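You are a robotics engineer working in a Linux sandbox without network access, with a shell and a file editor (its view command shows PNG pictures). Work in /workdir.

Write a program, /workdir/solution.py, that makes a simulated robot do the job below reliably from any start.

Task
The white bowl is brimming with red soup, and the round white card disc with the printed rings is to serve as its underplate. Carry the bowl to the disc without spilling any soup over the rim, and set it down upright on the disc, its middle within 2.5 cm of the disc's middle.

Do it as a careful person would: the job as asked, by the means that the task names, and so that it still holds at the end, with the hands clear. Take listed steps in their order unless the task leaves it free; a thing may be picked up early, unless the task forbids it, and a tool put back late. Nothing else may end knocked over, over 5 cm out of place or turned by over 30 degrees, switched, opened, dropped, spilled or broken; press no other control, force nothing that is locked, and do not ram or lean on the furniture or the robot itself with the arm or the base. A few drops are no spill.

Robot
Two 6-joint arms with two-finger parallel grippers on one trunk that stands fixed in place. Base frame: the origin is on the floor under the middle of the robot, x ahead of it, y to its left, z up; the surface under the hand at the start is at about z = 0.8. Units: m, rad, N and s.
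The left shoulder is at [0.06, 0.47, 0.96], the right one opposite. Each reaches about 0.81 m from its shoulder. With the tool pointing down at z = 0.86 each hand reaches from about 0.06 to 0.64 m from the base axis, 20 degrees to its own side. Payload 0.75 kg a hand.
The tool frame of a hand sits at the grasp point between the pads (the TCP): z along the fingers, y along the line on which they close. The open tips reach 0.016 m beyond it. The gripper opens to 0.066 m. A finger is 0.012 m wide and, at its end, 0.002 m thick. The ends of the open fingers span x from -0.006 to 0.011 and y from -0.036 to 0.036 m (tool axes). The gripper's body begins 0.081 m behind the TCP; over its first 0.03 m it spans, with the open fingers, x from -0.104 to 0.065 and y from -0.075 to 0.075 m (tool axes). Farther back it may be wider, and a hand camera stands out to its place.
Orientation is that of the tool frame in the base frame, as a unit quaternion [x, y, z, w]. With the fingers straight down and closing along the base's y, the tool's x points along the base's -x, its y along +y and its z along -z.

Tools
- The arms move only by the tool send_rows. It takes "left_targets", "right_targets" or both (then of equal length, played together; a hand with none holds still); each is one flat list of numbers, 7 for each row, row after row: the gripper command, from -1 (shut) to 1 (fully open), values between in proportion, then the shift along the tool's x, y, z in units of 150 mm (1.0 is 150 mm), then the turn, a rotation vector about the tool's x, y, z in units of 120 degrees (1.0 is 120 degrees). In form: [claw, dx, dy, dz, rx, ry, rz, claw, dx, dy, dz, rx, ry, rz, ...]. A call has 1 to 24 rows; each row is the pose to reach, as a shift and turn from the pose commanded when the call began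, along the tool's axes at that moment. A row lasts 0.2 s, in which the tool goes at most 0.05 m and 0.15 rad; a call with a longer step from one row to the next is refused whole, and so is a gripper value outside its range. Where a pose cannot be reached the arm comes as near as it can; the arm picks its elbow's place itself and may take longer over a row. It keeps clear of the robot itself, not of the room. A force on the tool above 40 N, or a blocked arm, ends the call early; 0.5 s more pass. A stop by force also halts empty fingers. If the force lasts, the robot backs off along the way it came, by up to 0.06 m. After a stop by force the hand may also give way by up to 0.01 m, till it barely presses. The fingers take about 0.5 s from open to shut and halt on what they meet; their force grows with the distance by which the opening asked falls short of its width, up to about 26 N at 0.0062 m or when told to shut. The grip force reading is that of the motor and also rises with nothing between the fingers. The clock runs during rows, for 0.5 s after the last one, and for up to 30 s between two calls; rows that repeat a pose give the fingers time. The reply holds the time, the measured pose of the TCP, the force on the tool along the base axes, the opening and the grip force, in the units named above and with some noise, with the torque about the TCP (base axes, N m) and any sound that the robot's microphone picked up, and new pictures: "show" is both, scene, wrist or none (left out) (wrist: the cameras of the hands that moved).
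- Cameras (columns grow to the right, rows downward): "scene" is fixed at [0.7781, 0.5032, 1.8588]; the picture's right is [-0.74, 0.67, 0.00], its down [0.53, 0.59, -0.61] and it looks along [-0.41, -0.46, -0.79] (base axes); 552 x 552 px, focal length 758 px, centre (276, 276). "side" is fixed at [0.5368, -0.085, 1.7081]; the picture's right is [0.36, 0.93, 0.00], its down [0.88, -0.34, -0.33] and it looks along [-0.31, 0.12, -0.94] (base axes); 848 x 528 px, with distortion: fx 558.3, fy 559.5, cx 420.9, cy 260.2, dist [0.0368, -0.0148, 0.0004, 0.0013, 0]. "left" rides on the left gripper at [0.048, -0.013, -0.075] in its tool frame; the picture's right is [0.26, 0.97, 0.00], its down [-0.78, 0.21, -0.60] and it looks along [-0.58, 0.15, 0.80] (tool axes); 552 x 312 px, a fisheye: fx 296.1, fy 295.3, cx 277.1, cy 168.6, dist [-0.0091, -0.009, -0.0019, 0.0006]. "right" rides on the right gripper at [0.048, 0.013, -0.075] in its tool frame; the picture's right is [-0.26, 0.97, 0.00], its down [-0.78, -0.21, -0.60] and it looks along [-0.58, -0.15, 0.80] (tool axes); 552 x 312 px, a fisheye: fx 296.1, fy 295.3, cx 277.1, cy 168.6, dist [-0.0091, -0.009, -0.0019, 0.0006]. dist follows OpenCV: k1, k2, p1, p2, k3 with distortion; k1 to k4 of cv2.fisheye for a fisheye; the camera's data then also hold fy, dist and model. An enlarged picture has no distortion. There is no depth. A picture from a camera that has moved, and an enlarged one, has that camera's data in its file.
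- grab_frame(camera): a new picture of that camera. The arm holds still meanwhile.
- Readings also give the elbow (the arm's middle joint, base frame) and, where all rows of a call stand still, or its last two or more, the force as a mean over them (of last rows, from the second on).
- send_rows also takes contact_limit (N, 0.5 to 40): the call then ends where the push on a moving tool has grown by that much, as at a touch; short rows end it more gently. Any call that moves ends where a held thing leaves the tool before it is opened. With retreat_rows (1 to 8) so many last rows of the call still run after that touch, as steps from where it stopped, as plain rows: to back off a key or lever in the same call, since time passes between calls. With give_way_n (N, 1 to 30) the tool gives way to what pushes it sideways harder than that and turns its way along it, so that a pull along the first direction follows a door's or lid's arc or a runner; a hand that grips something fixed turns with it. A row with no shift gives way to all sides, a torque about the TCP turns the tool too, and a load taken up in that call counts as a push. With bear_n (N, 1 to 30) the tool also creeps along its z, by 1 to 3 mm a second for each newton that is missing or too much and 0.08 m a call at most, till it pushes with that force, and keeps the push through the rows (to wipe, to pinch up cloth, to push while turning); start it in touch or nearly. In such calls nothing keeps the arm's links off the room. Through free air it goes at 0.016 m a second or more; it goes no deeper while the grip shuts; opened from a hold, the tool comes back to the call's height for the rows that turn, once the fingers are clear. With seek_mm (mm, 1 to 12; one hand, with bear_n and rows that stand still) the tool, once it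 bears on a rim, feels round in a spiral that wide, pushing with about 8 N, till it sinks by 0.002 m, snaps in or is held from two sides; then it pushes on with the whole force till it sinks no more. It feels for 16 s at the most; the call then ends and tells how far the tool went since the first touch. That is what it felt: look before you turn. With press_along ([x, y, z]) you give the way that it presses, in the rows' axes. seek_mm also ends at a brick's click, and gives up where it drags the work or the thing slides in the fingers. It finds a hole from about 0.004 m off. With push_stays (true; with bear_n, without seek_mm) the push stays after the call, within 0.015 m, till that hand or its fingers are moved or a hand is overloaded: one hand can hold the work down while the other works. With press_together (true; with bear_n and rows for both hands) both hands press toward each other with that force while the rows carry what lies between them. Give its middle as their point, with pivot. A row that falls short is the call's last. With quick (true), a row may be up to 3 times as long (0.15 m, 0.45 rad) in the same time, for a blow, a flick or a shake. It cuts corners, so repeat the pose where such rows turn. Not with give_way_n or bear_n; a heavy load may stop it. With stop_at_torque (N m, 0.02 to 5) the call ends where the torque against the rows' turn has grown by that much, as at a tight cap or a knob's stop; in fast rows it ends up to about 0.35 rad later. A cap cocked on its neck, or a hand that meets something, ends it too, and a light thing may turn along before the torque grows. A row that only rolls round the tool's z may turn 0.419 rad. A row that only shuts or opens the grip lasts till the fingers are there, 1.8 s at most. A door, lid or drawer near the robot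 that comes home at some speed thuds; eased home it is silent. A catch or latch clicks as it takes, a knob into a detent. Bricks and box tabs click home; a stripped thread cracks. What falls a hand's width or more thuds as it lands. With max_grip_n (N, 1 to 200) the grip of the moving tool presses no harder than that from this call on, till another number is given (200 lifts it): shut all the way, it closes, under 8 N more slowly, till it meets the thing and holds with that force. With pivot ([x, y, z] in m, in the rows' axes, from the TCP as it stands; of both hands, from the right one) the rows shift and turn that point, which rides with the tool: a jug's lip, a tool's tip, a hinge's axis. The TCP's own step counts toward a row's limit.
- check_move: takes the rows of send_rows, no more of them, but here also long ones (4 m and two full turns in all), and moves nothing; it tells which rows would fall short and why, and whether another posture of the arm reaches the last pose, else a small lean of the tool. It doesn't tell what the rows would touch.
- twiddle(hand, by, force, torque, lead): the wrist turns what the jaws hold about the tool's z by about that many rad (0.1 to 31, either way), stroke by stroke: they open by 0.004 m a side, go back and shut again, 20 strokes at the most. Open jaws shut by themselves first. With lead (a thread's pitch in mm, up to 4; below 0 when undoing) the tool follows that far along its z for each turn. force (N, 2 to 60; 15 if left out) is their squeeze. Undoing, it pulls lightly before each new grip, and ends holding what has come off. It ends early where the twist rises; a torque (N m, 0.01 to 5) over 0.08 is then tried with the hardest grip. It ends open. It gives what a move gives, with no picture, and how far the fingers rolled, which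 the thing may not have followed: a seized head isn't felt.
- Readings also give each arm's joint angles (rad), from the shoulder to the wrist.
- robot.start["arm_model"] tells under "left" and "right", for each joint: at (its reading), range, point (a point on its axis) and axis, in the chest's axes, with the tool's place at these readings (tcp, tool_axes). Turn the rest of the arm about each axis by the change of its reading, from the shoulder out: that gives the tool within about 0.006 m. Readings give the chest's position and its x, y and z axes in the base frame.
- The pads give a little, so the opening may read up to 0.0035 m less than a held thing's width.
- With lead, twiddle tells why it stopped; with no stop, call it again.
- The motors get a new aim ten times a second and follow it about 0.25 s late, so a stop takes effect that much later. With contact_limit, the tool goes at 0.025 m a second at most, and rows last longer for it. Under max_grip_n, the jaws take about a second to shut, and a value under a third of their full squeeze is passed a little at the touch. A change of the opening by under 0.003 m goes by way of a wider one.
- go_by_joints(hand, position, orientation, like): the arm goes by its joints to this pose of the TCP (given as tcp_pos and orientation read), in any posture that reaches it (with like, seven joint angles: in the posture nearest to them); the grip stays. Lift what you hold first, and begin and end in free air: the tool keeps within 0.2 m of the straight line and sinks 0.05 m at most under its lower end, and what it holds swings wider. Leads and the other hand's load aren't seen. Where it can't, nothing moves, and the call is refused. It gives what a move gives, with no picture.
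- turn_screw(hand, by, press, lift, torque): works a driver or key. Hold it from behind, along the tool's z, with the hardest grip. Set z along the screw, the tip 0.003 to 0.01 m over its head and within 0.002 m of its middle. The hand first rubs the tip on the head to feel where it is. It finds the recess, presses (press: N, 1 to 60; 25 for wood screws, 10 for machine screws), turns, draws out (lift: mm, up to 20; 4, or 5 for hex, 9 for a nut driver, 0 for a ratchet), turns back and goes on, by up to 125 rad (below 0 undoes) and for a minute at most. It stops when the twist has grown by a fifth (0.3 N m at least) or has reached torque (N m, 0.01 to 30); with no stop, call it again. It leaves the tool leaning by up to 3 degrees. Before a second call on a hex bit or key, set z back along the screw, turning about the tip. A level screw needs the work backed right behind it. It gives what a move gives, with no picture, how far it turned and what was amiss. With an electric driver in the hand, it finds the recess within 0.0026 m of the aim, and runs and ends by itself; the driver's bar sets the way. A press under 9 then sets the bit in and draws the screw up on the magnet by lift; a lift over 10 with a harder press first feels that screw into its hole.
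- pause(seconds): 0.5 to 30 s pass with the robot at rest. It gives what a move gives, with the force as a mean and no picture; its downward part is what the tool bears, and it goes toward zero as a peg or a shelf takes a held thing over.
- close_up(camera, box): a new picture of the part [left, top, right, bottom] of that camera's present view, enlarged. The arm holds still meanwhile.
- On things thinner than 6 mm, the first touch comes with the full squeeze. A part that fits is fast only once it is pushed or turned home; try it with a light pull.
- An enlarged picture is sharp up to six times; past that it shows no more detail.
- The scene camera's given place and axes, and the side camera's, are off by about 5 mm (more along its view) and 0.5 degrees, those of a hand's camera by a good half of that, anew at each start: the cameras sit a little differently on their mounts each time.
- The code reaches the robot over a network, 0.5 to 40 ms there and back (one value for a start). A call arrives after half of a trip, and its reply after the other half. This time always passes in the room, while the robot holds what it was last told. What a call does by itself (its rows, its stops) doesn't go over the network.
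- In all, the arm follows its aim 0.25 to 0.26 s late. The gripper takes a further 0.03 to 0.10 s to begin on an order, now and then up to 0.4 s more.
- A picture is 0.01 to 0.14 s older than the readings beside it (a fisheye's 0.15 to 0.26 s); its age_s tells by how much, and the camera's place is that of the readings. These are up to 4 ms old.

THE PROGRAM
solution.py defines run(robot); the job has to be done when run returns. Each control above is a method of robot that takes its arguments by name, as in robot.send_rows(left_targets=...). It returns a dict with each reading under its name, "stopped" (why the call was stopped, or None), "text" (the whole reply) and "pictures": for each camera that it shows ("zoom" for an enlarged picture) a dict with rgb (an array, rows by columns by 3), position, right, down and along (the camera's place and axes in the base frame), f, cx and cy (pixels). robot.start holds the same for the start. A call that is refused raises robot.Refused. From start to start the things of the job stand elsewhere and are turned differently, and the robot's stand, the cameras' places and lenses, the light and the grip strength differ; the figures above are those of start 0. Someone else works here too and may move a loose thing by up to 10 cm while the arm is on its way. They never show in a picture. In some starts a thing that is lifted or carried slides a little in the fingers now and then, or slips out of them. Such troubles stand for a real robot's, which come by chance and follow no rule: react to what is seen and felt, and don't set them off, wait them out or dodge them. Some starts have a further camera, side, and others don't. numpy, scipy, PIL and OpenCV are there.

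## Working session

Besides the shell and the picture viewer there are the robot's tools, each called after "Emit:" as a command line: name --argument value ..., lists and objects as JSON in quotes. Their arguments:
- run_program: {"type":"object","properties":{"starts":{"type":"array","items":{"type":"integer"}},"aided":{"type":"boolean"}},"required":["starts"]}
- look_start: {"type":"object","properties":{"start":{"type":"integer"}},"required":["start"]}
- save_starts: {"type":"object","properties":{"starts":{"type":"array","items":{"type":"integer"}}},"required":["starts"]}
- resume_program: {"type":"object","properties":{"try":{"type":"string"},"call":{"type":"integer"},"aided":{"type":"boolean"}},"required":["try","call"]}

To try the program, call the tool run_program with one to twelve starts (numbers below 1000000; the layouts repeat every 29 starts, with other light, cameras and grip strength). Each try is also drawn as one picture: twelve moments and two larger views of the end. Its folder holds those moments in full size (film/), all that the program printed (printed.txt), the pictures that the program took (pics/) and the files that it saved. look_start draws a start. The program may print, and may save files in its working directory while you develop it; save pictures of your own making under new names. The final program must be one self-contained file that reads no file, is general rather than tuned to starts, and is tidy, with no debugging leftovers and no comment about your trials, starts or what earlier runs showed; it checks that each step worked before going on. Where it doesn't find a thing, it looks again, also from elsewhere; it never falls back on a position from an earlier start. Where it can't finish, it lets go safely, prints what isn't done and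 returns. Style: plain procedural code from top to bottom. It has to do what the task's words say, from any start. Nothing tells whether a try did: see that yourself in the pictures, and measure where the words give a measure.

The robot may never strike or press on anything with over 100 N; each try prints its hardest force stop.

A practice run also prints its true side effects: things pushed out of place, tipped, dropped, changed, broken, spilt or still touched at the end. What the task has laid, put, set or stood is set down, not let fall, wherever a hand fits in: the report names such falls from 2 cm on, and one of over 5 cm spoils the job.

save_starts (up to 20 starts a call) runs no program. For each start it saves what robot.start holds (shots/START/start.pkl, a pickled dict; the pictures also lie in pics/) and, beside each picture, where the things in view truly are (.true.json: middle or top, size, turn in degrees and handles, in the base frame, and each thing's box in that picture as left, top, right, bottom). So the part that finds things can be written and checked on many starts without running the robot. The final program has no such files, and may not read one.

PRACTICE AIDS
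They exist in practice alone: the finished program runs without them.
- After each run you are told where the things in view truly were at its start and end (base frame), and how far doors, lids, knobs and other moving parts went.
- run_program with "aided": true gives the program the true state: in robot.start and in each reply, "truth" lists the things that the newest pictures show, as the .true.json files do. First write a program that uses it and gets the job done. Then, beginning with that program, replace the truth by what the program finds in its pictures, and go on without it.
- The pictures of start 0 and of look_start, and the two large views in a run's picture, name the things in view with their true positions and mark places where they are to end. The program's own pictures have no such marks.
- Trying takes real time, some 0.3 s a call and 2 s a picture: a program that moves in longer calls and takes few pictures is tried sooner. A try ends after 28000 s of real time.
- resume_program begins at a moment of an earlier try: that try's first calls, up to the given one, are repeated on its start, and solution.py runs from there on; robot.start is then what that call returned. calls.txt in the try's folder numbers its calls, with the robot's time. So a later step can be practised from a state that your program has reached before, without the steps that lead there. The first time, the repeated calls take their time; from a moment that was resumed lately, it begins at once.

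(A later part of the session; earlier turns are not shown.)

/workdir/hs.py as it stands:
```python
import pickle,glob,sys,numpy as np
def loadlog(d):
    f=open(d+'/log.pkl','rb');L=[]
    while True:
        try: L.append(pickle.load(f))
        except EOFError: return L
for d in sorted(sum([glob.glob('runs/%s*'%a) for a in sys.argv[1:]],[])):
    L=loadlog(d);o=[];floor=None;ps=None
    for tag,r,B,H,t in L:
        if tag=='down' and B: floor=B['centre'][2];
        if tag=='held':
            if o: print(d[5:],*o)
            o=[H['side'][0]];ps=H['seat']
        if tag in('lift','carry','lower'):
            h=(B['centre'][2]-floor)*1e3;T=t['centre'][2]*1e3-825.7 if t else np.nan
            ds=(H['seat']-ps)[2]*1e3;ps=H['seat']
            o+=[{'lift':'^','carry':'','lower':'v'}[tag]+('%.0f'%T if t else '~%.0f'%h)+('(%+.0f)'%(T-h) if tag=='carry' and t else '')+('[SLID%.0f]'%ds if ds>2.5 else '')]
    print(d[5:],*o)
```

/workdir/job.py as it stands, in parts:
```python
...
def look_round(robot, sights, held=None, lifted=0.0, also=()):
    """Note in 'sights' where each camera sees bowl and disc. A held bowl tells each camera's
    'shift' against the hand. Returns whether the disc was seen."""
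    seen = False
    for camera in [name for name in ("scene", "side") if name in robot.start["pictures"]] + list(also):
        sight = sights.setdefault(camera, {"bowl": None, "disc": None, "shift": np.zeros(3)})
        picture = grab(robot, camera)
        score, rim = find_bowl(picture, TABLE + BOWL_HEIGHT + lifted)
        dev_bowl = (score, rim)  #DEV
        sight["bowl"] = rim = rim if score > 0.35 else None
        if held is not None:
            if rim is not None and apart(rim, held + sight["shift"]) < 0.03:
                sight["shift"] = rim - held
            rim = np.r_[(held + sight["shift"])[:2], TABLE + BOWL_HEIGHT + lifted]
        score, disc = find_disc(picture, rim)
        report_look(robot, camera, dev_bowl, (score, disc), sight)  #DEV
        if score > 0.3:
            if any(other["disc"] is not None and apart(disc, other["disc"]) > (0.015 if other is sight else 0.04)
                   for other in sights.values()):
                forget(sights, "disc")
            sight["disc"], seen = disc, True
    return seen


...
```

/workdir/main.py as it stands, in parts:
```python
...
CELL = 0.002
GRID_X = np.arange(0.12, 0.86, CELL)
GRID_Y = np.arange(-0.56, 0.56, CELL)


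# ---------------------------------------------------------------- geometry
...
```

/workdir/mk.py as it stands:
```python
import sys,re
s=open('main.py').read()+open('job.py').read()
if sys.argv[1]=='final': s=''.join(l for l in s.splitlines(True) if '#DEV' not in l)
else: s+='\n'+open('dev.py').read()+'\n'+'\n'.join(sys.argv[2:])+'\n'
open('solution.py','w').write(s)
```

```bash
cd /workdir && python3 sm.py 030; python3 hs.py 030
```

```text
030_start40 t1/2 l0/0 h1/1 [r op3.7/31 cx5.4 el142] t0/0 l0/0 h0/1 [l op5.0/31 cx4.0 el89] esttilt1.4 Fmax24 elmin89 nmin34/31 tilt1 z5..12 downs2 plan*2 miss 384.5,388.3,137.1,3.3 !! EMU [-0.094 -0.016  0.   ] [-0.073 -0.025  0.   ] 0 noside True
The bowl stands on the disc, about 3 mm from its middle.
030_start49 t2/1 l3/2 h1/1 [r op3.8/33 cx6.1 el142] t1/0 l0/0 h1/1 [r op4.8/32 cx5.2 el129] esttilt1.5 Fmax27 elmin47 nmin34/37 tilt1 z0..11 downs3 GRIP GAVE*1 plan*3 miss 259.3,322.6,285.5,4.8 !! EMU [0.066 0.044 0.   ] [-0.008 -0.044  0.   ] 1 noside False
The bowl stands on the disc, about 5 mm from its middle.
030_start50 t2/2 l0/1 h1/1 [l op5.0/33 cx0.5 el59] esttilt1.4 Fmax31 elmin43 nmin37/31 tilt2 z6..14 downs1 plan*2 miss 254.1,215.2,5.0 !! EMU [-0.044 -0.002  0.   ] [-0.014 -0.046  0.   ] 1 noside True
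The bowl stands on the disc, about 5 mm from its middle.
030_start58 t3/2 l3/3 h1/3 [l op3.6/28 cx-2.6 el98] esttilt1.0 Fmax23 elmin70 nmin41/34 tilt1 z4..12 downs3 STOPPED*1 plan*1 miss 270.5,262.0,4.5 !! EMU [-0.036  0.037  0.   ] [-0.033  0.057  0.   ] 0 noside False
The bowl stands on the disc, about 4 mm from its middle.
030_start40 r ^1 ^4 ^7 7(-1) 7(-1) 5(-1) 8(-1) 6(-1) 6(-1) 6(-1) 6(-2) v0 v0 v0
030_start40 l ^0 ^1 ^3 ^5 ^5 ^7 9(+0) 11(+1) 11(+1) 12(+1) v8 v4 v1 v1 v1
030_start49 r ^1 ^3 ^7 ^11 9(+2) 0(+2)[SLID11] v0 v0 v0
030_start49 r ^0 ^1 ^7 8(+2) 8(+2) 9(+1) 8(+1) 8(+1) 11(+1) 10(+0) 9(+0) 7(+0) 11(+1) v5 v3 v1 v1 v1
030_start50 l ^0 ^0 ^1 ^3 ^6 ^5 ^6 ^7 11(+1) 7(+1) 7(+1) 6(+1) 14(+1) 6(+1) 7(+0) v7 v3 v1 v1 v2
030_start58 l ^1 ^4 ^7 4(+0) 8(+1) 9(+1) 8(+2) 12(+2) 10(+1) 11(+1) v9 v3 v1 v1 v1
```

```bash
cd /workdir && cat > chk.py <<'E'
import glob,re,numpy as np
good=[];bad=[];gb=[];bb=[]
for d in sorted(glob.glob('runs/02[1-9]*')+glob.glob('runs/03*')):
    try: t=open(d+'/log.txt').read()
    except: continue
    emu='EMU' in open(d+'/printed.txt').read()
    if emu: continue
    for l in t.splitlines():
        if not l.startswith('look'): continue
        m=re.search(r' b(-?[\d.]+) .* d(-?[\d.]+) ',l)
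        er=re.search(r'er \[\s*(-?\d+)\s+(-?\d+)\]',l); ee=re.search(r'ee \[\s*(-?\d+)\s+(-?\d+)\]',l)
        if er:
            e=np.hypot(int(er[1]),int(er[2]));(good if e<25 else bad).append((float(m[2]),e,d[5:],l[:110]))
        if ee:
            e=np.hypot(int(ee[1]),int(ee[2]));(gb if e<25 else bb).append((float(m[1]),e,d[5:],l[:110]))
print(len(good),len(bad),len(gb),len(bb))
for x in sorted(bad,reverse=True)[:8]: print('falsedisc',x)
for x in sorted(bb,reverse=True)[:5]: print('falsebowl',x)
print(np.percentile([g[0] for g in good],[1,5,25,50]),np.percentile([g[0] for g in gb],[0,1,5,25,50]))
print('disc err for score>0.3', np.percentile([g[1] for g in good if g[0]>0.3],[50,95,100]))
for x in sorted([g for g in good if g[0]>0.3],key=lambda g:-g[1])[:4]: print(x)
E
python3 chk.py
```

```text
450 186 618 18
falsedisc (0.24, np.float64(526.4598750142312), '023_start27', 'look side b0.58 [484 44] d0.24 [301 539] sh [ 4 -8] ee [ 5 -2] er [-182 494]')
falsedisc (0.23, np.float64(526.806416058119), '023_start27', 'look side b0.56 [459 6] d0.23 [300 539] sh [ 4 -7] ee [6 0] er [-183 494]')
falsedisc (0.23, np.float64(150.95032295427526), '027_start12', 'look scene b0.75 [564 137] d0.23 [459 82] sh [-1 -2] ee [4 0] er [-131 -75]')
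falsedisc (0.22, np.float64(523.6458727040632), '023_start27', 'look side b0.83 [488 47] d0.22 [302 540] sh [ 4 -8] ee [ 5 -3] er [-182 491]')
falsedisc (0.21, np.float64(154.2886904474855), '022_start21', 'look scene b0.69 [648 103] d0.21 [786 39] sh [9 9] ee [9 4] er [138 -69]')
falsedisc (0.21, np.float64(154.2886904474855), '022_start21', 'look scene b0.65 [655 110] d0.21 [786 39] sh [8 8] ee [8 3] er [138 -69]')
falsedisc (0.21, np.float64(152.9477034806342), '022_start21', 'look scene b0.86 [665 110] d0.21 [786 39] sh [8 8] ee [7 4] er [137 -68]')
falsedisc (0.19, np.float64(240.3767875648562), '023_start15', 'look scene b0.28 [ 376 -104] d0.19 [741 45] sh [0 0] ee [10 13] er [234 -55]')
falsebowl (0.25, np.float64(574.2238239571744), '027_start19', 'look side b0.25 [ 761 -479] d0.15 [ 850 -390] sh [ 6 -2] ee [ 258 -513] er [ 348 -423]')
falsebowl (0.24, np.float64(569.3057175191551), '023_start19', 'look side b0.24 [ 754 -477] d0.15 [ 850 -390] sh [ 6 -3] ee [ 253 -510] er [ 348 -423]')
falsebowl (0.24, np.float64(565.2893064617444), '023_start19', 'look side b0.24 [ 752 -476] d0.15 [ 850 -390] sh [ 6 -3] ee [ 256 -504] er [ 348 -423]')
falsebowl (0.17, np.float64(564.4085399779135), '022_start3', 'look scene b0.17 [ 730 -372] d0.94 [510 56] sh [-7 6] ee [ 469 -314] er [-5 1]')
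falsebowl (0.17, np.float64(524.4244464172127), '022_start3', 'look scene b0.17 [ 731 -373] d0.87 [510 56] sh [-7 6] ee [ 386 -355] er [-5 1]')
[0.16  0.539 0.86  0.92 ] [0.15   0.1951 0.3    0.53   0.69  ]
disc err for score>0.3 [ 5.         12.36931688 14.86606875]
(0.77, np.float64(14.866068747318506), '023_start22', 'look scene b0.78 [523 29] d0.77 [563 57] sh [14 2] ee [15 1] er [14 5]')
(0.83, np.float64(13.45362404707371), '023_start15', 'look scene b0.14 [ 781 -353] d0.83 [517 109] sh [0 0] ee [ 419 -241] er [10 9]')
(0.86, np.float64(13.45362404707371), '023_start15', 'look scene b0.13 [ 777 -343] d0.86 [517 109] sh [0 0] ee [ 390 -263] er [10 9]')
(0.92, np.float64(13.45362404707371), '023_start15', 'look scene b0.14 [ 780 -348] d0.92 [517 109] sh [0 0] ee [ 369 -303] er [10 9]')
```

```bash
cd /workdir && python3 - <<'E'
s=open('job.py').read()
s=s.replace("""        if score > 0.3:
            if any(other""","""        if score > SURE_SCORE:
            if any(other""").replace("rim if score > 0.35 else None","rim if score > SURE_SCORE else None")
open('job.py','w').write(s)
s=open('main.py').read()
s=s.replace("""GRID_Y = np.arange(-0.56, 0.56, CELL)
""","""GRID_Y = np.arange(-0.56, 0.56, CELL)
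SURE_SCORE = 0.36         # a place that scores less is not taken for the bowl or the disc
""")
open('main.py','w').write(s)
E
python3 mk.py final && python3 - <<'E'
import ast,re
s=open('/workdir/solution.py').read()
t=ast.parse(s)
names=[n.name for n in t.body if isinstance(n,ast.FunctionDef)]
for n in t.body:
    if isinstance(n,ast.Assign):
        for x in ast.walk(n.targets[0]):
            if isinstance(x,ast.Name): names.append(x.id)
print([n for n in names if len(re.findall(r'\b'+n+r'\b',s))<2])
print(len(s.splitlines()), max(map(len,s.splitlines())), re.findall(r'open\(|truth|say\(|report\(|DEV|pickle',s))
E
python3 -m pyflakes solution.py 2>&1 | head; grep -n -B3 -A3 "keeping track" solution.py
```

```text
['run', 'TIP']
721 116 []
python3.13: No module named pyflakes
411-    return {**bowl_of(x), "soup_points": int(good[:len(inner)].sum()), "rim_points": int(good[len(inner):].sum())}
412-
413-
414:# ---------------------------------------------------------------- keeping track
415-
416-def look_round(robot, sights, held=None, lifted=0.0, also=()):
417-    """Note in 'sights' where each camera sees bowl and disc. A held bowl tells each camera's
```

```bash
cd /workdir && sed -i '/^TIP = 0.016/d' main.py && python3 mk.py final && python3 -c "import solution" && grep -n "TIP" solution.py; cp solution.py final_a.py
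```

```text
(no output)
```

Emit:
run_program --starts '[60,61,62,63,64,65,66,67,68,69,70,71]' --aided false

```text
start 60: the program ran to its end; ended at 97 s after 89 calls; force stops 0; side effects: none; picture: runs/031_start60/film.png
truly, at the start (base frame, m): bead bowl middle [0.386, 0.08, 0.826], turned 91.0 degrees; braiding disc middle [0.507, 0.208, 0.801], turned 88.0 degrees; spray bottle trigger middle [0.342, 0.675, 1.025], turned to -0.0 degrees (shut 0.0, open 20.0); gift box lid middle [0.545, 0.405, 0.824], turned -86.0 degrees; gift box middle [0.545, 0.405, 0.815], turned -86.0 degrees; spray bottle middle [0.305, 0.675, 0.935], turned 180.0 degrees; silver bangle middle [0.545, 0.58, 0.804], turned -90.0 degrees; resin pendant middle [0.613, 0.523, 0.803], turned -30.0 degrees; copper wire reel middle [0.64, 0.435, 0.81], turned -90.0 degrees; sponge middle [0.415, 0.675, 0.816]; dip dish middle [0.655, 0.35, 0.815], turned -90.0 degrees; silver ring middle [0.615, 0.58, 0.803], turned -90.0 degrees; measuring jug middle [0.335, 0.82, 0.872], turned 110.0 degrees; curing lamp key middle [0.8, 0.535, 0.89], slid to -0.0 (shut 0.0, open 0.002)
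truly, at the end (base frame, m): bead bowl middle [0.513, 0.206, 0.827], turned 117.0 degrees; braiding disc middle [0.511, 0.206, 0.801], turned 88.0 degrees; spray bottle trigger middle [0.342, 0.675, 1.025], turned to -0.0 degrees (shut 0.0, open 20.0); spray bottle middle [0.305, 0.675, 0.935], turned 180.0 degrees; chasing hammer middle [0.273, -0.647, 0.812], turned 88.0 degrees; order card middle [0.385, -0.585, 0.8], turned -87.0 degrees; gift box lid middle [0.545, 0.405, 0.824], turned -86.0 degrees; rubber stamp middle [0.54, -0.53, 0.839], turned -10.0 degrees; steel bench block middle [0.545, -0.42, 0.81], turned -85.0 degrees; gift box middle [0.545, 0.405, 0.815], turned -86.0 degrees; sponge middle [0.415, 0.675, 0.816]; silver bangle middle [0.545, 0.58, 0.804], turned -90.0 degrees; copper blank middle [0.615, -0.425, 0.801], turned -90.0 degrees; resin pendant middle [0.613, 0.523, 0.803], turned -30.0 degrees; copper wire reel middle [0.64, 0.435, 0.81], turned -90.0 degrees; dip dish middle [0.655, 0.35, 0.815], turned -90.0 degrees
truly, parts that move: spray bottle trigger turns from 0 (shut) to 20 (open) degrees: -0 at the start, -0 to -0 on the way, -0 at the end; curing lamp key slides from 0 (shut) to 2 (open) mm: -0 at the start, -0 to -0 on the way, -0 at the end; tweezer leg turns from 0 (shut) to 8 (open) degrees: -0 at the start, -0 to -0 on the way, -0 at the end; head pin bag zip turns from 0 (shut) to 80 (open) degrees: -0 at the start, -0 to -0 on the way, -0 at the end; amber bracelet first link turns from 0 (shut) to 100 (open) degrees: -0 at the start, -0 to -0 on the way, -0 at the end
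The bowl stands on the disc, about 4 mm from its middle.

start 61: the program ran to its end; ended at 112 s after 101 calls; force stops 0; side effects: none; picture: runs/031_start61/film.png
truly, at the start (base frame, m): bead bowl middle [0.259, -0.057, 0.826], turned 136.0 degrees; braiding disc middle [0.515, 0.055, 0.801], turned 179.0 degrees; gift box lid middle [0.545, 0.355, 0.824], turned -86.0 degrees; gift box middle [0.545, 0.355, 0.815], turned -86.0 degrees; dip dish middle [0.655, 0.3, 0.815], turned -90.0 degrees; copper wire reel middle [0.64, 0.385, 0.81], turned -90.0 degrees; steel bench block middle [0.545, -0.47, 0.81], turned -85.0 degrees; tweezers middle [0.712, 0.157, 0.803], turned -90.0 degrees; tweezer leg middle [0.723, 0.159, 0.803], turned to -0.0 degrees (shut 0.0, open 8.0); crimp tube packet middle [0.703, 0.032, 0.804], turned -90.0 degrees; head pin bag middle [0.731, 0.105, 0.803], turned -90.0 degrees; eye pin bag middle [0.717, -0.108, 0.801], turned -90.0 degrees; crimp bead packet middle [0.695, -0.046, 0.802], turned -90.0 degrees; resin pendant middle [0.613, 0.473, 0.803], turned -30.0 degrees; eye pin bag zip middle [0.738, -0.11, 0.801], turned to -0.0 degrees (shut 0.0, open 80.0); leather tag middle [0.662, -0.424, 0.801], turned -96.0 degrees
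truly, at the end (base frame, m): bead bowl middle [0.52, 0.056, 0.827], turned 165.0 degrees; braiding disc middle [0.517, 0.054, 0.801], turned 179.0 degrees; spray bottle trigger middle [0.342, 0.625, 1.025], turned to -0.0 degrees (shut 0.0, open 20.0); spray bottle middle [0.305, 0.625, 0.935], turned 180.0 degrees; gift box lid middle [0.545, 0.355, 0.824], turned -86.0 degrees; sponge middle [0.415, 0.625, 0.816]; chasing hammer middle [0.273, -0.697, 0.812], turned 88.0 degrees; steel bench block middle [0.545, -0.47, 0.81], turned -85.0 degrees; gift box middle [0.545, 0.355, 0.815], turned -86.0 degrees; order card middle [0.385, -0.635, 0.8], turned -87.0 degrees; rubber stamp middle [0.54, -0.58, 0.839], turned -10.0 degrees; silver bangle middle [0.545, 0.53, 0.804], turned -90.0 degrees; measuring jug middle [0.335, 0.77, 0.872], turned 110.0 degrees; resin pendant middle [0.613, 0.473, 0.803], turned -30.0 degrees; copper blank middle [0.615, -0.475, 0.801], turned -90.0 degrees; silver ring middle [0.615, 0.53, 0.803], turned -90.0 degrees
truly, parts that move: tweezer leg turns from 0 (shut) to 8 (open) degrees: -0 at the start, -0 to -0 on the way, -0 at the end; eye pin bag zip turns from 0 (shut) to 80 (open) degrees: -0 at the start, -0 to -0 on the way, -0 at the end; spray bottle trigger turns from 0 (shut) to 20 (open) degrees: -0 at the start, -0 to -0 on the way, -0 at the end; head pin bag zip turns from 0 (shut) to 80 (open) degrees: -0 at the start, -0 to -0 on the way, -0 at the end; dark bracelet last link turns from 0 (shut) to 100 (open) degrees: -0 at the start, -0 to -0 on the way, -0 at the end
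The bowl stands on the disc, about 5 mm from its middle.

start 62: the program ran to its end; ended at 183 s after 162 calls; force stops 0; side effects: none; picture: runs/031_start62/film.png
truly, at the start (base frame, m): bead bowl middle [0.466, -0.122, 0.826], turned 65.0 degrees; braiding disc middle [0.531, 0.119, 0.801], turned 102.0 degrees; gift box lid middle [0.545, 0.355, 0.824], turned -86.0 degrees; gift box middle [0.545, 0.355, 0.815], turned -86.0 degrees; dip dish middle [0.655, 0.3, 0.815], turned -90.0 degrees; crimp tube packet middle [0.703, 0.032, 0.804], turned -90.0 degrees
truly, at the end (base frame, m): bead bowl middle [0.532, 0.117, 0.827], turned 81.0 degrees; braiding disc middle [0.532, 0.118, 0.801], turned 102.0 degrees; spray bottle trigger middle [0.342, 0.625, 1.025], turned to -0.0 degrees (shut 0.0, open 20.0); spray bottle middle [0.305, 0.625, 0.935], turned 180.0 degrees; gift box lid middle [0.545, 0.355, 0.824], turned -86.0 degrees; sponge middle [0.415, 0.625, 0.816]; chasing hammer middle [0.273, -0.697, 0.812], turned 88.0 degrees; gift box middle [0.545, 0.355, 0.815], turned -86.0 degrees; steel bench block middle [0.545, -0.47, 0.81], turned -85.0 degrees; order card middle [0.385, -0.635, 0.8], turned -87.0 degrees; silver bangle middle [0.545, 0.53, 0.804], turned -90.0 degrees; rubber stamp middle [0.54, -0.58, 0.839], turned -10.0 degrees; measuring jug middle [0.335, 0.77, 0.872], turned 110.0 degrees; resin pendant middle [0.613, 0.473, 0.803], turned -30.0 degrees; copper blank middle [0.615, -0.475, 0.801], turned -90.0 degrees; silver ring middle [0.615, 0.53, 0.803], turned -90.0 degrees
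truly, parts that move: spray bottle trigger turns from 0 (shut) to 20 (open) degrees: -0 at the start, -0 to -0 on the way, -0 at the end; eye pin bag zip turns from 0 (shut) to 80 (open) degrees: -0 at the start, -0 to -0 on the way, -0 at the end; dark bracelet last link turns from 0 (shut) to 100 (open) degrees: -0 at the start, -0 to -0 on the way, -0 at the end; earring hook turns from 0 (shut) to 80 (open) degrees: 0 at the start, 0 to 0 on the way, 0 at the end; dark bracelet tenth link turns from 0 (shut) to 100 (open) degrees: -0 at the start, -0 to -0 on the way, -0 at the end; tweezer leg turns from 0 (shut) to 8 (open) degrees: -0 at the start, -0 to -0 on the way, -0 at the end; head pin bag zip turns from 0 (shut) to 80 (open) degrees: -0 at the start, -0 to -0 on the way, -0 at the end
The bowl stands on the disc, about 2 mm from its middle.

start 63: the program ran to its end; ended at 193 s after 171 calls; force stops 0; side effects: none; picture: runs/031_start63/film.png
truly, at the start (base frame, m): bead bowl middle [0.457, -0.06, 0.826], turned -154.0 degrees; braiding disc middle [0.499, 0.096, 0.801], turned 58.0 degrees; gift box lid middle [0.545, 0.355, 0.824], turned -86.0 degrees; gift box middle [0.545, 0.355, 0.815], turned -86.0 degrees; dip dish middle [0.655, 0.3, 0.815], turned -90.0 degrees; copper wire reel middle [0.64, 0.385, 0.81], turned -90.0 degrees; crimp tube packet middle [0.703, 0.032, 0.804], turned -90.0 degrees; tweezers middle [0.712, 0.157, 0.803], turned -90.0 degrees; tweezer leg middle [0.723, 0.159, 0.803], turned to -0.0 degrees (shut 0.0, open 8.0); head pin bag middle [0.731, 0.105, 0.803], turned -90.0 degrees
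truly, at the end (base frame, m): bead bowl middle [0.499, 0.094, 0.827], turned -128.0 degrees; braiding disc middle [0.5, 0.096, 0.801], turned 58.0 degrees; spray bottle middle [0.305, 0.625, 0.935], turned 180.0 degrees; gift box lid middle [0.545, 0.355, 0.824], turned -86.0 degrees; sponge middle [0.415, 0.625, 0.816]; chasing hammer middle [0.273, -0.697, 0.812], turned 88.0 degrees; gift box middle [0.545, 0.355, 0.815], turned -86.0 degrees; steel bench block middle [0.545, -0.47, 0.81], turned -85.0 degrees; order card middle [0.385, -0.635, 0.8], turned -87.0 degrees; silver bangle middle [0.545, 0.53, 0.804], turned -90.0 degrees; rubber stamp middle [0.54, -0.58, 0.839], turned -10.0 degrees; measuring jug middle [0.335, 0.77, 0.872], turned 110.0 degrees; resin pendant middle [0.613, 0.473, 0.803], turned -30.0 degrees; copper blank middle [0.615, -0.475, 0.801], turned -90.0 degrees; silver ring middle [0.615, 0.53, 0.803], turned -90.0 degrees; copper wire reel middle [0.64, 0.385, 0.81], turned -90.0 degrees
truly, parts that move: tweezer leg turns from 0 (shut) to 8 (open) degrees: -0 at the start, -0 to -0 on the way, -0 at the end; spray bottle trigger turns from 0 (shut) to 20 (open) degrees: -0 at the start, -0 to -0 on the way, -0 at the end; eye pin bag zip turns from 0 (shut) to 80 (open) degrees: -0 at the start, -0 to -0 on the way, -0 at the end; dark bracelet last link turns from 0 (shut) to 100 (open) degrees: -0 at the start, -0 to -0 on the way, -0 at the end; green bag zip turns from 0 (shut) to 80 (open) degrees: -0 at the start, -0 to -0 on the way, -0 at the end; earring hook turns from 0 (shut) to 80 (open) degrees: 0 at the start, 0 to 0 on the way, 0 at the end; head pin bag zip turns from 0 (shut) to 80 (open) degrees: -0 at the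 start, -0 to -0 on the way, -0 at the end
The bowl stands on the disc, about 2 mm from its middle.

start 64: the program ran to its end; ended at 107 s after 97 calls; force stops 0; side effects: none; picture: runs/031_start64/film.png
truly, at the start (base frame, m): bead bowl middle [0.37, 0.014, 0.826], turned 68.0 degrees; braiding disc middle [0.5, 0.17, 0.801], turned -128.0 degrees; gift box lid middle [0.545, 0.355, 0.824], turned -86.0 degrees; gift box middle [0.545, 0.355, 0.815], turned -86.0 degrees; dip dish middle [0.655, 0.3, 0.815], turned -90.0 degrees; copper wire reel middle [0.64, 0.385, 0.81], turned -90.0 degrees; spray bottle middle [0.305, 0.625, 0.935], turned 180.0 degrees; silver bangle middle [0.545, 0.53, 0.804], turned -90.0 degrees; resin pendant middle [0.613, 0.473, 0.803], turned -30.0 degrees; tweezers middle [0.712, 0.157, 0.803], turned -90.0 degrees
truly, at the end (base frame, m): bead bowl middle [0.504, 0.17, 0.827], turned 88.0 degrees; braiding disc middle [0.503, 0.168, 0.801], turned -128.0 degrees; spray bottle middle [0.305, 0.625, 0.935], turned 180.0 degrees; gift box lid middle [0.545, 0.355, 0.824], turned -86.0 degrees; sponge middle [0.415, 0.625, 0.816]; steel bench block middle [0.545, -0.47, 0.81], turned -85.0 degrees; chasing hammer middle [0.273, -0.697, 0.812], turned 88.0 degrees; gift box middle [0.545, 0.355, 0.815], turned -86.0 degrees; order card middle [0.385, -0.635, 0.8], turned -87.0 degrees; rubber stamp middle [0.54, -0.58, 0.839], turned -10.0 degrees; silver bangle middle [0.545, 0.53, 0.804], turned -90.0 degrees; resin pendant middle [0.613, 0.473, 0.803], turned -30.0 degrees; copper blank middle [0.615, -0.475, 0.801], turned -90.0 degrees; copper wire reel middle [0.64, 0.385, 0.81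], turned -90.0 degrees; silver ring middle [0.615, 0.53, 0.803], turned -90.0 degrees
truly, parts that move: tweezer leg turns from 0 (shut) to 8 (open) degrees: -0 at the start, -0 to -0 on the way, -0 at the end; head pin bag zip turns from 0 (shut) to 80 (open) degrees: -0 at the start, -0 to -0 on the way, -0 at the end; amber bracelet first link turns from 0 (shut) to 100 (open) degrees: -0 at the start, -0 to -0 on the way, -0 at the end; amber bracelet second link turns from 0 (shut) to 100 (open) degrees: -0 at the start, -0 to -0 on the way, -0 at the end
The bowl stands on the disc, about 3 mm from its middle.

start 65: the program ran to its end; ended at 175 s after 152 calls; force stops 0; side effects: none; picture: runs/031_start65/film.png
truly, at the start (base frame, m): bead bowl middle [0.407, -0.082, 0.826], turned 46.0 degrees; braiding disc middle [0.453, 0.121, 0.801], turned -49.0 degrees; gift box lid middle [0.545, 0.355, 0.824], turned -86.0 degrees; gift box middle [0.545, 0.355, 0.815], turned -86.0 degrees; dip dish middle [0.655, 0.3, 0.815], turned -90.0 degrees
truly, at the end (base frame, m): bead bowl middle [0.454, 0.121, 0.827], turned 53.0 degrees; braiding disc middle [0.455, 0.119, 0.801], turned -49.0 degrees; spray bottle middle [0.305, 0.625, 0.935], turned 180.0 degrees; gift box lid middle [0.545, 0.355, 0.824], turned -86.0 degrees; sponge middle [0.415, 0.625, 0.816]; chasing hammer middle [0.273, -0.697, 0.812], turned 88.0 degrees; steel bench block middle [0.545, -0.47, 0.81], turned -85.0 degrees; gift box middle [0.545, 0.355, 0.815], turned -86.0 degrees; order card middle [0.385, -0.635, 0.8], turned -87.0 degrees; rubber stamp middle [0.54, -0.58, 0.839], turned -10.0 degrees; silver bangle middle [0.545,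 0.53, 0.804], turned -90.0 degrees; resin pendant middle [0.613, 0.473, 0.803], turned -30.0 degrees; copper blank middle [0.615, -0.475, 0.801], turned -90.0 degrees; silver ring middle [0.615, 0.53, 0.803], turned -90.0 degrees; leather tag middle [0.662, -0.424, 0.801], turned -96.0 degrees
truly, parts that move: spray bottle trigger turns from 0 (shut) to 20 (open) degrees: -0 at the start, -0 to -0 on the way, -0 at the end; tweezer leg turns from 0 (shut) to 8 (open) degrees: -0 at the start, -0 to -0 on the way, -0 at the end; dark bracelet last link turns from 0 (shut) to 100 (open) degrees: -0 at the start, -0 to -0 on the way, -0 at the end; eye pin bag zip turns from 0 (shut) to 80 (open) degrees: -0 at the start, -0 to -0 on the way, -0 at the end; head pin bag zip turns from 0 (shut) to 80 (open) degrees: -0 at the start, -0 to -0 on the way, -0 at the end
The bowl stands on the disc, about 1 mm from its middle.

start 66: the program ran to its end; ended at 189 s after 172 calls; force stops 0; side effects: none; picture: runs/031_start66/film.png
truly, at the start (base frame, m): bead bowl middle [0.449, -0.158, 0.826], turned -83.0 degrees; braiding disc middle [0.504, 0.073, 0.801], turned 33.0 degrees; steel bench block middle [0.545, -0.42, 0.81], turned -85.0 degrees; copper blank middle [0.615, -0.425, 0.801], turned -90.0 degrees; leather tag middle [0.662, -0.374, 0.801], turned -96.0 degrees; eye pin bag middle [0.718, -0.058, 0.801], turned -90.0 degrees; crimp bead packet middle [0.695, 0.004, 0.802], turned -90.0 degrees; crimp tube packet middle [0.703, 0.082, 0.804], turned -90.0 degrees; gift box lid middle [0.545, 0.405, 0.824], turned -86.0 degrees; leather tag middle [0.7, -0.37, 0.801], turned -82.0 degrees; rubber stamp middle [0.54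, -0.53, 0.839], turned -10.0 degrees; gift box middle [0.545, 0.405, 0.815], turned -86.0 degrees; toggle bar middle [0.731, -0.001, 0.802], turned -90.0 degrees; cord hank middle [0.757, -0.049, 0.807], turned -90.0 degrees; drop earring middle [0.72, 0.029, 0.806], turned -90.0 degrees; green zip bag middle [0.762, -0.059, 0.807], turned -90.0 degrees
truly, at the end (base frame, m): bead bowl middle [0.508, 0.068, 0.827], turned -64.0 degrees; braiding disc middle [0.507, 0.07, 0.801], turned 33.0 degrees; spray bottle middle [0.305, 0.675, 0.935], turned 180.0 degrees; chasing hammer middle [0.273, -0.647, 0.812], turned 88.0 degrees; order card middle [0.385, -0.585, 0.8], turned -87.0 degrees; gift box lid middle [0.545, 0.405, 0.824], turned -86.0 degrees; gift box middle [0.545, 0.405, 0.815], turned -86.0 degrees; rubber stamp middle [0.54, -0.53, 0.839], turned -10.0 degrees; steel bench block middle [0.545, -0.42, 0.81], turned -85.0 degrees; copper blank middle [0.615, -0.425, 0.801], turned -90.0 degrees; copper wire reel middle [0.64, 0.435, 0.81], turned -90.0 degrees; silver ring middle [0.615, 0.58, 0.803], turned -90.0 degrees; dip dish middle [0.655, 0.35, 0.815], turned -90.0 degrees; ink pad middle [0.39, -0.735, 0.808], turned 0.0 degrees
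truly, parts that move: eye pin bag zip turns from 0 (shut) to 80 (open) degrees: -0 at the start, -0 to -0 on the way, -0 at the end; dark bracelet last link turns from 0 (shut) to 100 (open) degrees: -0 at the start, -0 to -0 on the way, -0 at the end; earring hook turns from 0 (shut) to 80 (open) degrees: 0 at the start, 0 to 0 on the way, 0 at the end; tweezer leg turns from 0 (shut) to 8 (open) degrees: -0 at the start, -0 to -0 on the way, -0 at the end
The bowl stands on the disc, about 6 mm from its middle.

start 67: the program ran to its end; ended at 241 s after 204 calls; force stops 0; side effects: none; picture: runs/031_start67/film.png
truly, at the start (base frame, m): bead bowl middle [0.344, 0.009, 0.826], turned 161.0 degrees; braiding disc middle [0.545, 0.172, 0.801], turned -134.0 degrees; gift box lid middle [0.545, 0.355, 0.824], turned -86.0 degrees; spray bottle trigger middle [0.342, 0.625, 1.025], turned to -0.0 degrees (shut 0.0, open 20.0); gift box middle [0.545, 0.355, 0.815], turned -86.0 degrees; spray bottle middle [0.305, 0.625, 0.935], turned 180.0 degrees; dip dish middle [0.655, 0.3, 0.815], turned -90.0 degrees; copper wire reel middle [0.64, 0.385, 0.81], turned -90.0 degrees
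truly, at the end (base frame, m): bead bowl middle [0.549, 0.173, 0.827], turned -176.0 degrees; braiding disc middle [0.549, 0.17, 0.801], turned -133.0 degrees; spray bottle trigger middle [0.342, 0.625, 1.025], turned to -0.0 degrees (shut 0.0, open 20.0); spray bottle middle [0.305, 0.625, 0.935], turned 180.0 degrees; gift box lid middle [0.545, 0.355, 0.824], turned -86.0 degrees; sponge middle [0.415, 0.625, 0.816]; chasing hammer middle [0.273, -0.697, 0.812], turned 88.0 degrees; steel bench block middle [0.545, -0.47, 0.81], turned -85.0 degrees; gift box middle [0.545, 0.355, 0.815], turned -86.0 degrees; order card middle [0.385, -0.635, 0.8], turned -87.0 degrees; rubber stamp middle [0.54, -0.58, 0.839], turned -10.0 degrees; silver bangle middle [0.545, 0.53, 0.804], turned -90.0 degrees; resin pendant middle [0.613, 0.473, 0.803], turned -30.0 degrees; measuring jug middle [0.335, 0.77, 0.872], turned 110.0 degrees; copper blank middle [0.615, -0.475, 0.801], turned -90.0 degrees; copper wire reel middle [0.64, 0.385, 0.81], turned -90.0 degrees
truly, parts that move: spray bottle trigger turns from 0 (shut) to 20 (open) degrees: -0 at the start, -0 to -0 on the way, -0 at the end; tweezer leg turns from 0 (shut) to 8 (open) degrees: -0 at the start, -0 to -0 on the way, -0 at the end; dark bracelet last link turns from 0 (shut) to 100 (open) degrees: -0 at the start, -0 to -0 on the way, -0 at the end; head pin bag zip turns from 0 (shut) to 80 (open) degrees: -0 at the start, -0 to -0 on the way, -0 at the end; dark bracelet ninth link turns from 0 (shut) to 100 (open) degrees: -0 at the start, -0 to -0 on the way, -0 at the end; dark bracelet tenth link turns from 0 (shut) to 100 (open) degrees: -0 at the start, -0 to -0 on the way, -0 at the end; amber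 bracelet second link turns from 0 (shut) to 100 (open) degrees: -0 at the start, -0 to -0 on the way, -0 at the end; amber bracelet first link turns from 0 (shut) to 100 (open) degrees: -0 at the start, -0 to -0 on the way, -0 at the end
The bowl stands on the disc, about 4 mm from its middle.

start 68: the program ran to its end; ended at 150 s after 133 calls; force stops 0; side effects: none; picture: runs/031_start68/film.png
truly, at the start (base frame, m): bead bowl middle [0.424, -0.229, 0.826], turned 161.0 degrees; braiding disc middle [0.555, -0.004, 0.801], turned 37.0 degrees; steel bench block middle [0.545, -0.52, 0.81], turned -85.0 degrees; copper blank middle [0.615, -0.525, 0.801], turned -90.0 degrees; leather tag middle [0.662, -0.474, 0.801], turned -96.0 degrees; rubber stamp middle [0.54, -0.63, 0.839], turned -10.0 degrees; gift box lid middle [0.545, 0.305, 0.824], turned -86.0 degrees; eye pin bag middle [0.717, -0.158, 0.801], turned -90.0 degrees; leather tag middle [0.7, -0.47, 0.801], turned -82.0 degrees
truly, at the end (base frame, m): bead bowl middle [0.557, -0.005, 0.827], turned -172.0 degrees; braiding disc middle [0.556, -0.003, 0.801], turned 37.0 degrees; spray bottle trigger middle [0.342, 0.575, 1.025], turned to -0.0 degrees (shut 0.0, open 20.0); spray bottle middle [0.305, 0.575, 0.935], turned 180.0 degrees; sponge middle [0.415, 0.575, 0.816]; gift box lid middle [0.545, 0.305, 0.824], turned -86.0 degrees; silver bangle middle [0.545, 0.48, 0.804], turned -90.0 degrees; steel bench block middle [0.545, -0.52, 0.81], turned -85.0 degrees; measuring jug middle [0.335, 0.72, 0.872], turned 110.0 degrees; gift box middle [0.545, 0.305, 0.815], turned -86.0 degrees; chasing hammer middle [0.273, -0.747, 0.812], turned 88.0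 degrees; rubber stamp middle [0.54, -0.63, 0.839], turned -10.0 degrees; order card middle [0.385, -0.685, 0.8], turned -87.0 degrees; resin pendant middle [0.613, 0.423, 0.803], turned -30.0 degrees; silver ring middle [0.615, 0.48, 0.803], turned -90.0 degrees; copper blank middle [0.615, -0.525, 0.801], turned -90.0 degrees
truly, parts that move: spray bottle trigger turns from 0 (shut) to 20 (open) degrees: -0 at the start, -0 to -0 on the way, -0 at the end; eye pin bag zip turns from 0 (shut) to 80 (open) degrees: -0 at the start, -0 to -0 on the way, -0 at the end; dark bracelet last link turns from 0 (shut) to 100 (open) degrees: -0 at the start, -0 to -0 on the way, -0 at the end; earring hook turns from 0 (shut) to 80 (open) degrees: 0 at the start, 0 to 0 on the way, 0 at the end; dark bracelet tenth link turns from 0 (shut) to 100 (open) degrees: -0 at the start, -0 to -0 on the way, -0 at the end; green bag zip turns from 0 (shut) to 80 (open) degrees: -0 at the start, -0 to -0 on the way, -0 at the end; tweezer leg turns from 0 (shut) to 8 (open) degrees: -0 at the start, -0 to -0 on the way, -0 at the end; dark bracelet fifth link turns from 0 (shut) to 100 (open) degrees: -0 at the start, -0 to -0 on the way, -0 at the end
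The bowl stands on the disc, about 2 mm from its middle.

start 69: the program ran to its end; ended at 200 s after 184 calls; force stops 0; side effects: none; picture: runs/031_start69/film.png
truly, at the start (base frame, m): bead bowl middle [0.369, -0.291, 0.826], turned -9.0 degrees; braiding disc middle [0.465, 0.094, 0.801], turned -115.0 degrees; gift box lid middle [0.545, 0.305, 0.824], turned -86.0 degrees; gift box middle [0.545, 0.305, 0.815], turned -86.0 degrees; dip dish middle [0.655, 0.25, 0.815], turned -90.0 degrees; crimp tube packet middle [0.703, -0.018, 0.804], turned -90.0 degrees; head pin middle [0.713, 0.062, 0.803], turned -90.0 degrees; head pin middle [0.715, 0.057, 0.803], turned -90.0 degrees; head pin middle [0.715, 0.054, 0.803], turned -90.0 degrees; tweezers middle [0.712, 0.107, 0.803], turned -90.0 degrees; head pin bag middle [0.731, 0.055, 0.803], turned -90.0 degrees; crimp bead packet middle [0.695, -0.096, 0.802], turned -90.0 degrees; tweezer leg middle [0.723, 0.109, 0.803], turned to -0.0 degrees (shut 0.0, open 8.0); drop earring middle [0.72, -0.071, 0.806], turned -90.0 degrees; steel bench block middle [0.545, -0.52, 0.81], turned -85.0 degrees
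truly, at the end (base frame, m): bead bowl middle [0.467, 0.091, 0.827], turned 35.0 degrees; braiding disc middle [0.467, 0.092, 0.801], turned -115.0 degrees; spray bottle middle [0.305, 0.575, 0.935], turned 180.0 degrees; gift box lid middle [0.545, 0.305, 0.824], turned -86.0 degrees; measuring jug middle [0.335, 0.72, 0.872], turned 110.0 degrees; silver bangle middle [0.545, 0.48, 0.804], turned -90.0 degrees; steel bench block middle [0.545, -0.52, 0.81], turned -85.0 degrees; gift box middle [0.545, 0.305, 0.815], turned -86.0 degrees; chasing hammer middle [0.273, -0.747, 0.812], turned 88.0 degrees; order card middle [0.385, -0.685, 0.8], turned -87.0 degrees; resin pendant middle [0.613, 0.423, 0.803], turned -30.0 degrees; silver ring middle [0.615, 0.48, 0.803], turned -90.0 degrees; copper blank middle [0.615, -0.525, 0.801], turned -90.0 degrees; copper wire reel middle [0.64, 0.335, 0.81], turned -90.0 degrees
truly, parts that move: tweezer leg turns from 0 (shut) to 8 (open) degrees: -0 at the start, -0 to -0 on the way, -0 at the end; eye pin bag zip turns from 0 (shut) to 80 (open) degrees: -0 at the start, -0 to -0 on the way, -0 at the end; dark bracelet last link turns from 0 (shut) to 100 (open) degrees: -0 at the start, -0 to -0 on the way, -0 at the end; earring hook turns from 0 (shut) to 80 (open) degrees: 0 at the start, 0 to 0 on the way, 0 at the end; head pin bag zip turns from 0 (shut) to 80 (open) degrees: -0 at the start, -0 to -0 on the way, -0 at the end
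The bowl stands on the disc, about 2 mm from its middle.

start 70: the program ran to its end; ended at 172 s after 148 calls; force stops 0; side effects: none; picture: runs/031_start70/film.png
truly, at the start (base frame, m): bead bowl middle [0.38, 0.018, 0.826], turned -172.0 degrees; braiding disc middle [0.59, 0.157, 0.801], turned 36.0 degrees; gift box lid middle [0.545, 0.355, 0.824], turned -86.0 degrees; gift box middle [0.545, 0.355, 0.815], turned -86.0 degrees; spray bottle trigger middle [0.342, 0.625, 1.025], turned to -0.0 degrees (shut 0.0, open 20.0); spray bottle middle [0.305, 0.625, 0.935], turned 180.0 degrees; dip dish middle [0.655, 0.3, 0.815], turned -90.0 degrees; copper wire reel middle [0.64, 0.385, 0.81], turned -90.0 degrees
truly, at the end (base frame, m): bead bowl middle [0.593, 0.153, 0.827], turned -140.0 degrees; braiding disc middle [0.592, 0.156, 0.801], turned 36.0 degrees; spray bottle trigger middle [0.342, 0.625, 1.025], turned to -0.0 degrees (shut 0.0, open 20.0); spray bottle middle [0.305, 0.625, 0.935], turned 180.0 degrees; gift box lid middle [0.545, 0.355, 0.824], turned -86.0 degrees; sponge middle [0.415, 0.625, 0.816]; chasing hammer middle [0.273, -0.697, 0.812], turned 88.0 degrees; steel bench block middle [0.545, -0.47, 0.81], turned -85.0 degrees; order card middle [0.385, -0.635, 0.8], turned -87.0 degrees; gift box middle [0.545, 0.355, 0.815], turned -86.0 degrees; rubber stamp middle [0.54, -0.58, 0.839], turned -10.0 degrees; silver bangle middle [0.545, 0.53, 0.804], turned -90.0 degrees; measuring jug middle [0.335, 0.77, 0.872], turned 110.0 degrees; resin pendant middle [0.613, 0.473, 0.803], turned -30.0 degrees; copper blank middle [0.615, -0.475, 0.801], turned -90.0 degrees; silver ring middle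 [0.615, 0.53, 0.803], turned -90.0 degrees
truly, parts that move: spray bottle trigger turns from 0 (shut) to 20 (open) degrees: -0 at the start, -0 to -0 on the way, -0 at the end; tweezer leg turns from 0 (shut) to 8 (open) degrees: -0 at the start, -0 to -0 on the way, -0 at the end; head pin bag zip turns from 0 (shut) to 80 (open) degrees: -0 at the start, -0 to -0 on the way, -0 at the end; amber bracelet first link turns from 0 (shut) to 100 (open) degrees: -0 at the start, -0 to -0 on the way, -0 at the end; amber bracelet second link turns from 0 (shut) to 100 (open) degrees: -0 at the start, -0 to -0 on the way, -0 at the end
The bowl stands on the disc, about 4 mm from its middle.

start 71: the program ran to its end; ended at 98 s after 86 calls; force stops 0; side effects: none; picture: runs/031_start71/film.png
truly, at the start (base frame, m): bead bowl middle [0.326, -0.038, 0.826], turned 26.0 degrees; braiding disc middle [0.48, 0.032, 0.801], turned -118.0 degrees; gift box lid middle [0.545, 0.355, 0.824], turned -86.0 degrees; gift box middle [0.545, 0.355, 0.815], turned -86.0 degrees; dip dish middle [0.655, 0.3, 0.815], turned -90.0 degrees; crimp bead packet middle [0.695, -0.046, 0.802], turned -90.0 degrees; eye pin bag middle [0.717, -0.108, 0.801], turned -90.0 degrees
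truly, at the end (base frame, m): bead bowl middle [0.482, 0.032, 0.827], turned 43.0 degrees; braiding disc middle [0.482, 0.03, 0.801], turned -117.0 degrees; spray bottle middle [0.305, 0.625, 0.935], turned 180.0 degrees; gift box lid middle [0.545, 0.355, 0.824], turned -86.0 degrees; sponge middle [0.415, 0.625, 0.816]; chasing hammer middle [0.273, -0.697, 0.812], turned 88.0 degrees; steel bench block middle [0.545, -0.47, 0.81], turned -85.0 degrees; gift box middle [0.545, 0.355, 0.815], turned -86.0 degrees; order card middle [0.385, -0.635, 0.8], turned -87.0 degrees; rubber stamp middle [0.54, -0.58, 0.839], turned -10.0 degrees; silver bangle middle [0.545, 0.53, 0.804], turned -90.0 degrees; measuring jug middle [0.335, 0.77, 0.872], turned 110.0 degrees; resin pendant middle [0.613, 0.473, 0.803], turned -30.0 degrees; copper blank middle [0.615, -0.475, 0.801], turned -90.0 degrees; silver ring middle [0.615, 0.53, 0.803], turned -90.0 degrees; copper wire reel middle [0.64, 0.385, 0.81], turned -90.0 degrees
truly, parts that move: tweezer leg turns from 0 (shut) to 8 (open) degrees: -0 at the start, -0 to -0 on the way, -0 at the end; head pin bag zip turns from 0 (shut) to 80 (open) degrees: -0 at the start, -0 to -0 on the way, -0 at the end
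The bowl stands on the disc, about 1 mm from its middle.
```

View /workdir/runs/031_start67/film.png

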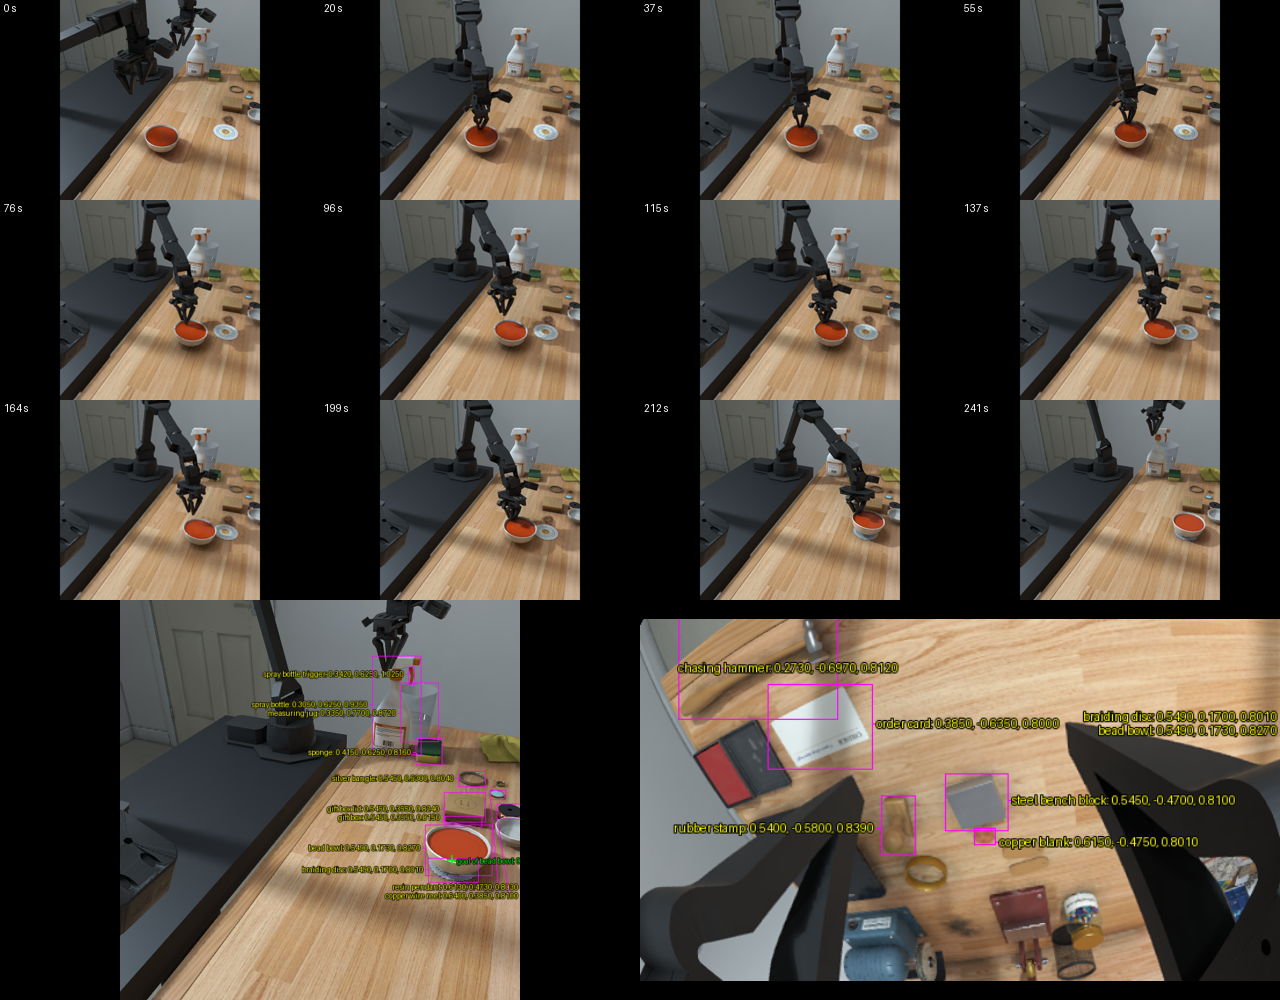

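```bash
cd /workdir && ls runs/031_start67 && head -c 2500 runs/031_start67/calls.txt && echo ... && wc runs/031_start67/calls.txt && ls runs/031_start67/pics | head
```

```text
calls.txt
film
film.png
pics
printed.txt
solution.py
1 2.6 s send_rows
2 7.5 s send_rows
3 7.5 s grab_frame
4 7.8 s grab_frame
5 8.8 s send_rows
6 13.5 s send_rows
7 13.5 s grab_frame
8 15.9 s send_rows
9 15.9 s grab_frame
10 17.1 s send_rows
11 20.0 s send_rows
12 20.0 s grab_frame
13 22.3 s send_rows
14 22.3 s grab_frame
15 23.5 s send_rows
16 25.5 s send_rows
17 30.2 s send_rows
18 31.2 s send_rows
19 32.1 s send_rows
20 33.0 s send_rows
21 33.9 s send_rows
22 34.8 s send_rows
23 35.8 s send_rows
24 36.7 s send_rows
25 36.7 s grab_frame
26 38.7 s send_rows
27 39.6 s send_rows
28 39.6 s grab_frame
29 41.5 s send_rows
30 42.5 s send_rows
31 42.5 s grab_frame
32 44.5 s send_rows
33 45.4 s send_rows
34 45.4 s grab_frame
35 47.4 s send_rows
36 48.3 s send_rows
37 48.3 s grab_frame
38 50.2 s send_rows
39 51.2 s send_rows
40 51.2 s grab_frame
41 51.2 s grab_frame
42 51.6 s grab_frame
43 54.4 s send_rows
44 55.4 s send_rows
45 55.4 s grab_frame
46 55.4 s grab_frame
47 55.8 s grab_frame
48 58.6 s send_rows
49 59.6 s send_rows
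50 59.6 s grab_frame
51 59.6 s grab_frame
52 59.9 s grab_frame
53 62.7 s send_rows
54 63.6 s send_rows
55 63.6 s grab_frame
56 65.6 s send_rows
57 66.5 s send_rows
58 66.6 s grab_frame
59 68.5 s send_rows
60 69.5 s send_rows
61 69.5 s grab_frame
62 70.7 s send_rows
63 72.0 s send_rows
64 74.4 s send_rows
65 75.8 s send_rows
66 78.3 s send_rows
67 80.2 s send_rows
68 84.3 s send_rows
69 84.4 s grab_frame
70 84.6 s grab_frame
71 85.9 s send_rows
72 90.0 s send_rows
73 90.0 s grab_frame
74 92.6 s send_rows
75 92.6 s grab_frame
76 95.5 s send_rows
77 98.2 s send_rows
78 98.3 s grab_frame
79 100.4 s send_rows
80 100.4 s grab_frame
81 102.2 s send_rows
82 104.2 s send_rows
83 108.8 s send_rows
84 109.7 s send_rows
85 110.6 s send_rows
86 111.5 s send_rows
87 112.4 s send_rows
88 113.3 s send_rows
89 114.2 s send_rows
90 115.2 s send_rows
91 115.2 s grab_frame
92 117.2 s send_rows
93 118.1 s send_rows
94 118.1 s grab_frame
95 120.0 s send_rows
96 121.0 s send_rows
97 121.0 s grab_frame
98 122.9 s send_rows
99 123.8 s send_rows
100 123.9 s grab_frame
101 125.8 s send_rows
102 126.7 s send_rows
103 126.7 s grab_frame
104 128.7 s send_rows
105 129.6 s send_rows
106 129.6 s grab_frame
107 129.7 s grab_frame
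108 130.0 s grab_frame
109 133.0 s send_rows
110 133.9 s send_rows
111 133.9 s grab_frame
112 135.9 s send_rows
113 136.8 s send_rows
114 136.8 s grab_frame
115 138.8 s send_rows
116 139.7 s send_rows
117 139.8 s grab_frame
118 140.5 s send_rows
119 141.7 s send_rows
120 143.3 s send_rows
121 144.6 s...
 204  816 4367 runs/031_start67/calls.txt
000_left.json
000_left.png
000_right.json
000_right.png
000_scene.json
000_scene.png
000_side.json
000_side.png
004_scene.json
004_scene.png
```

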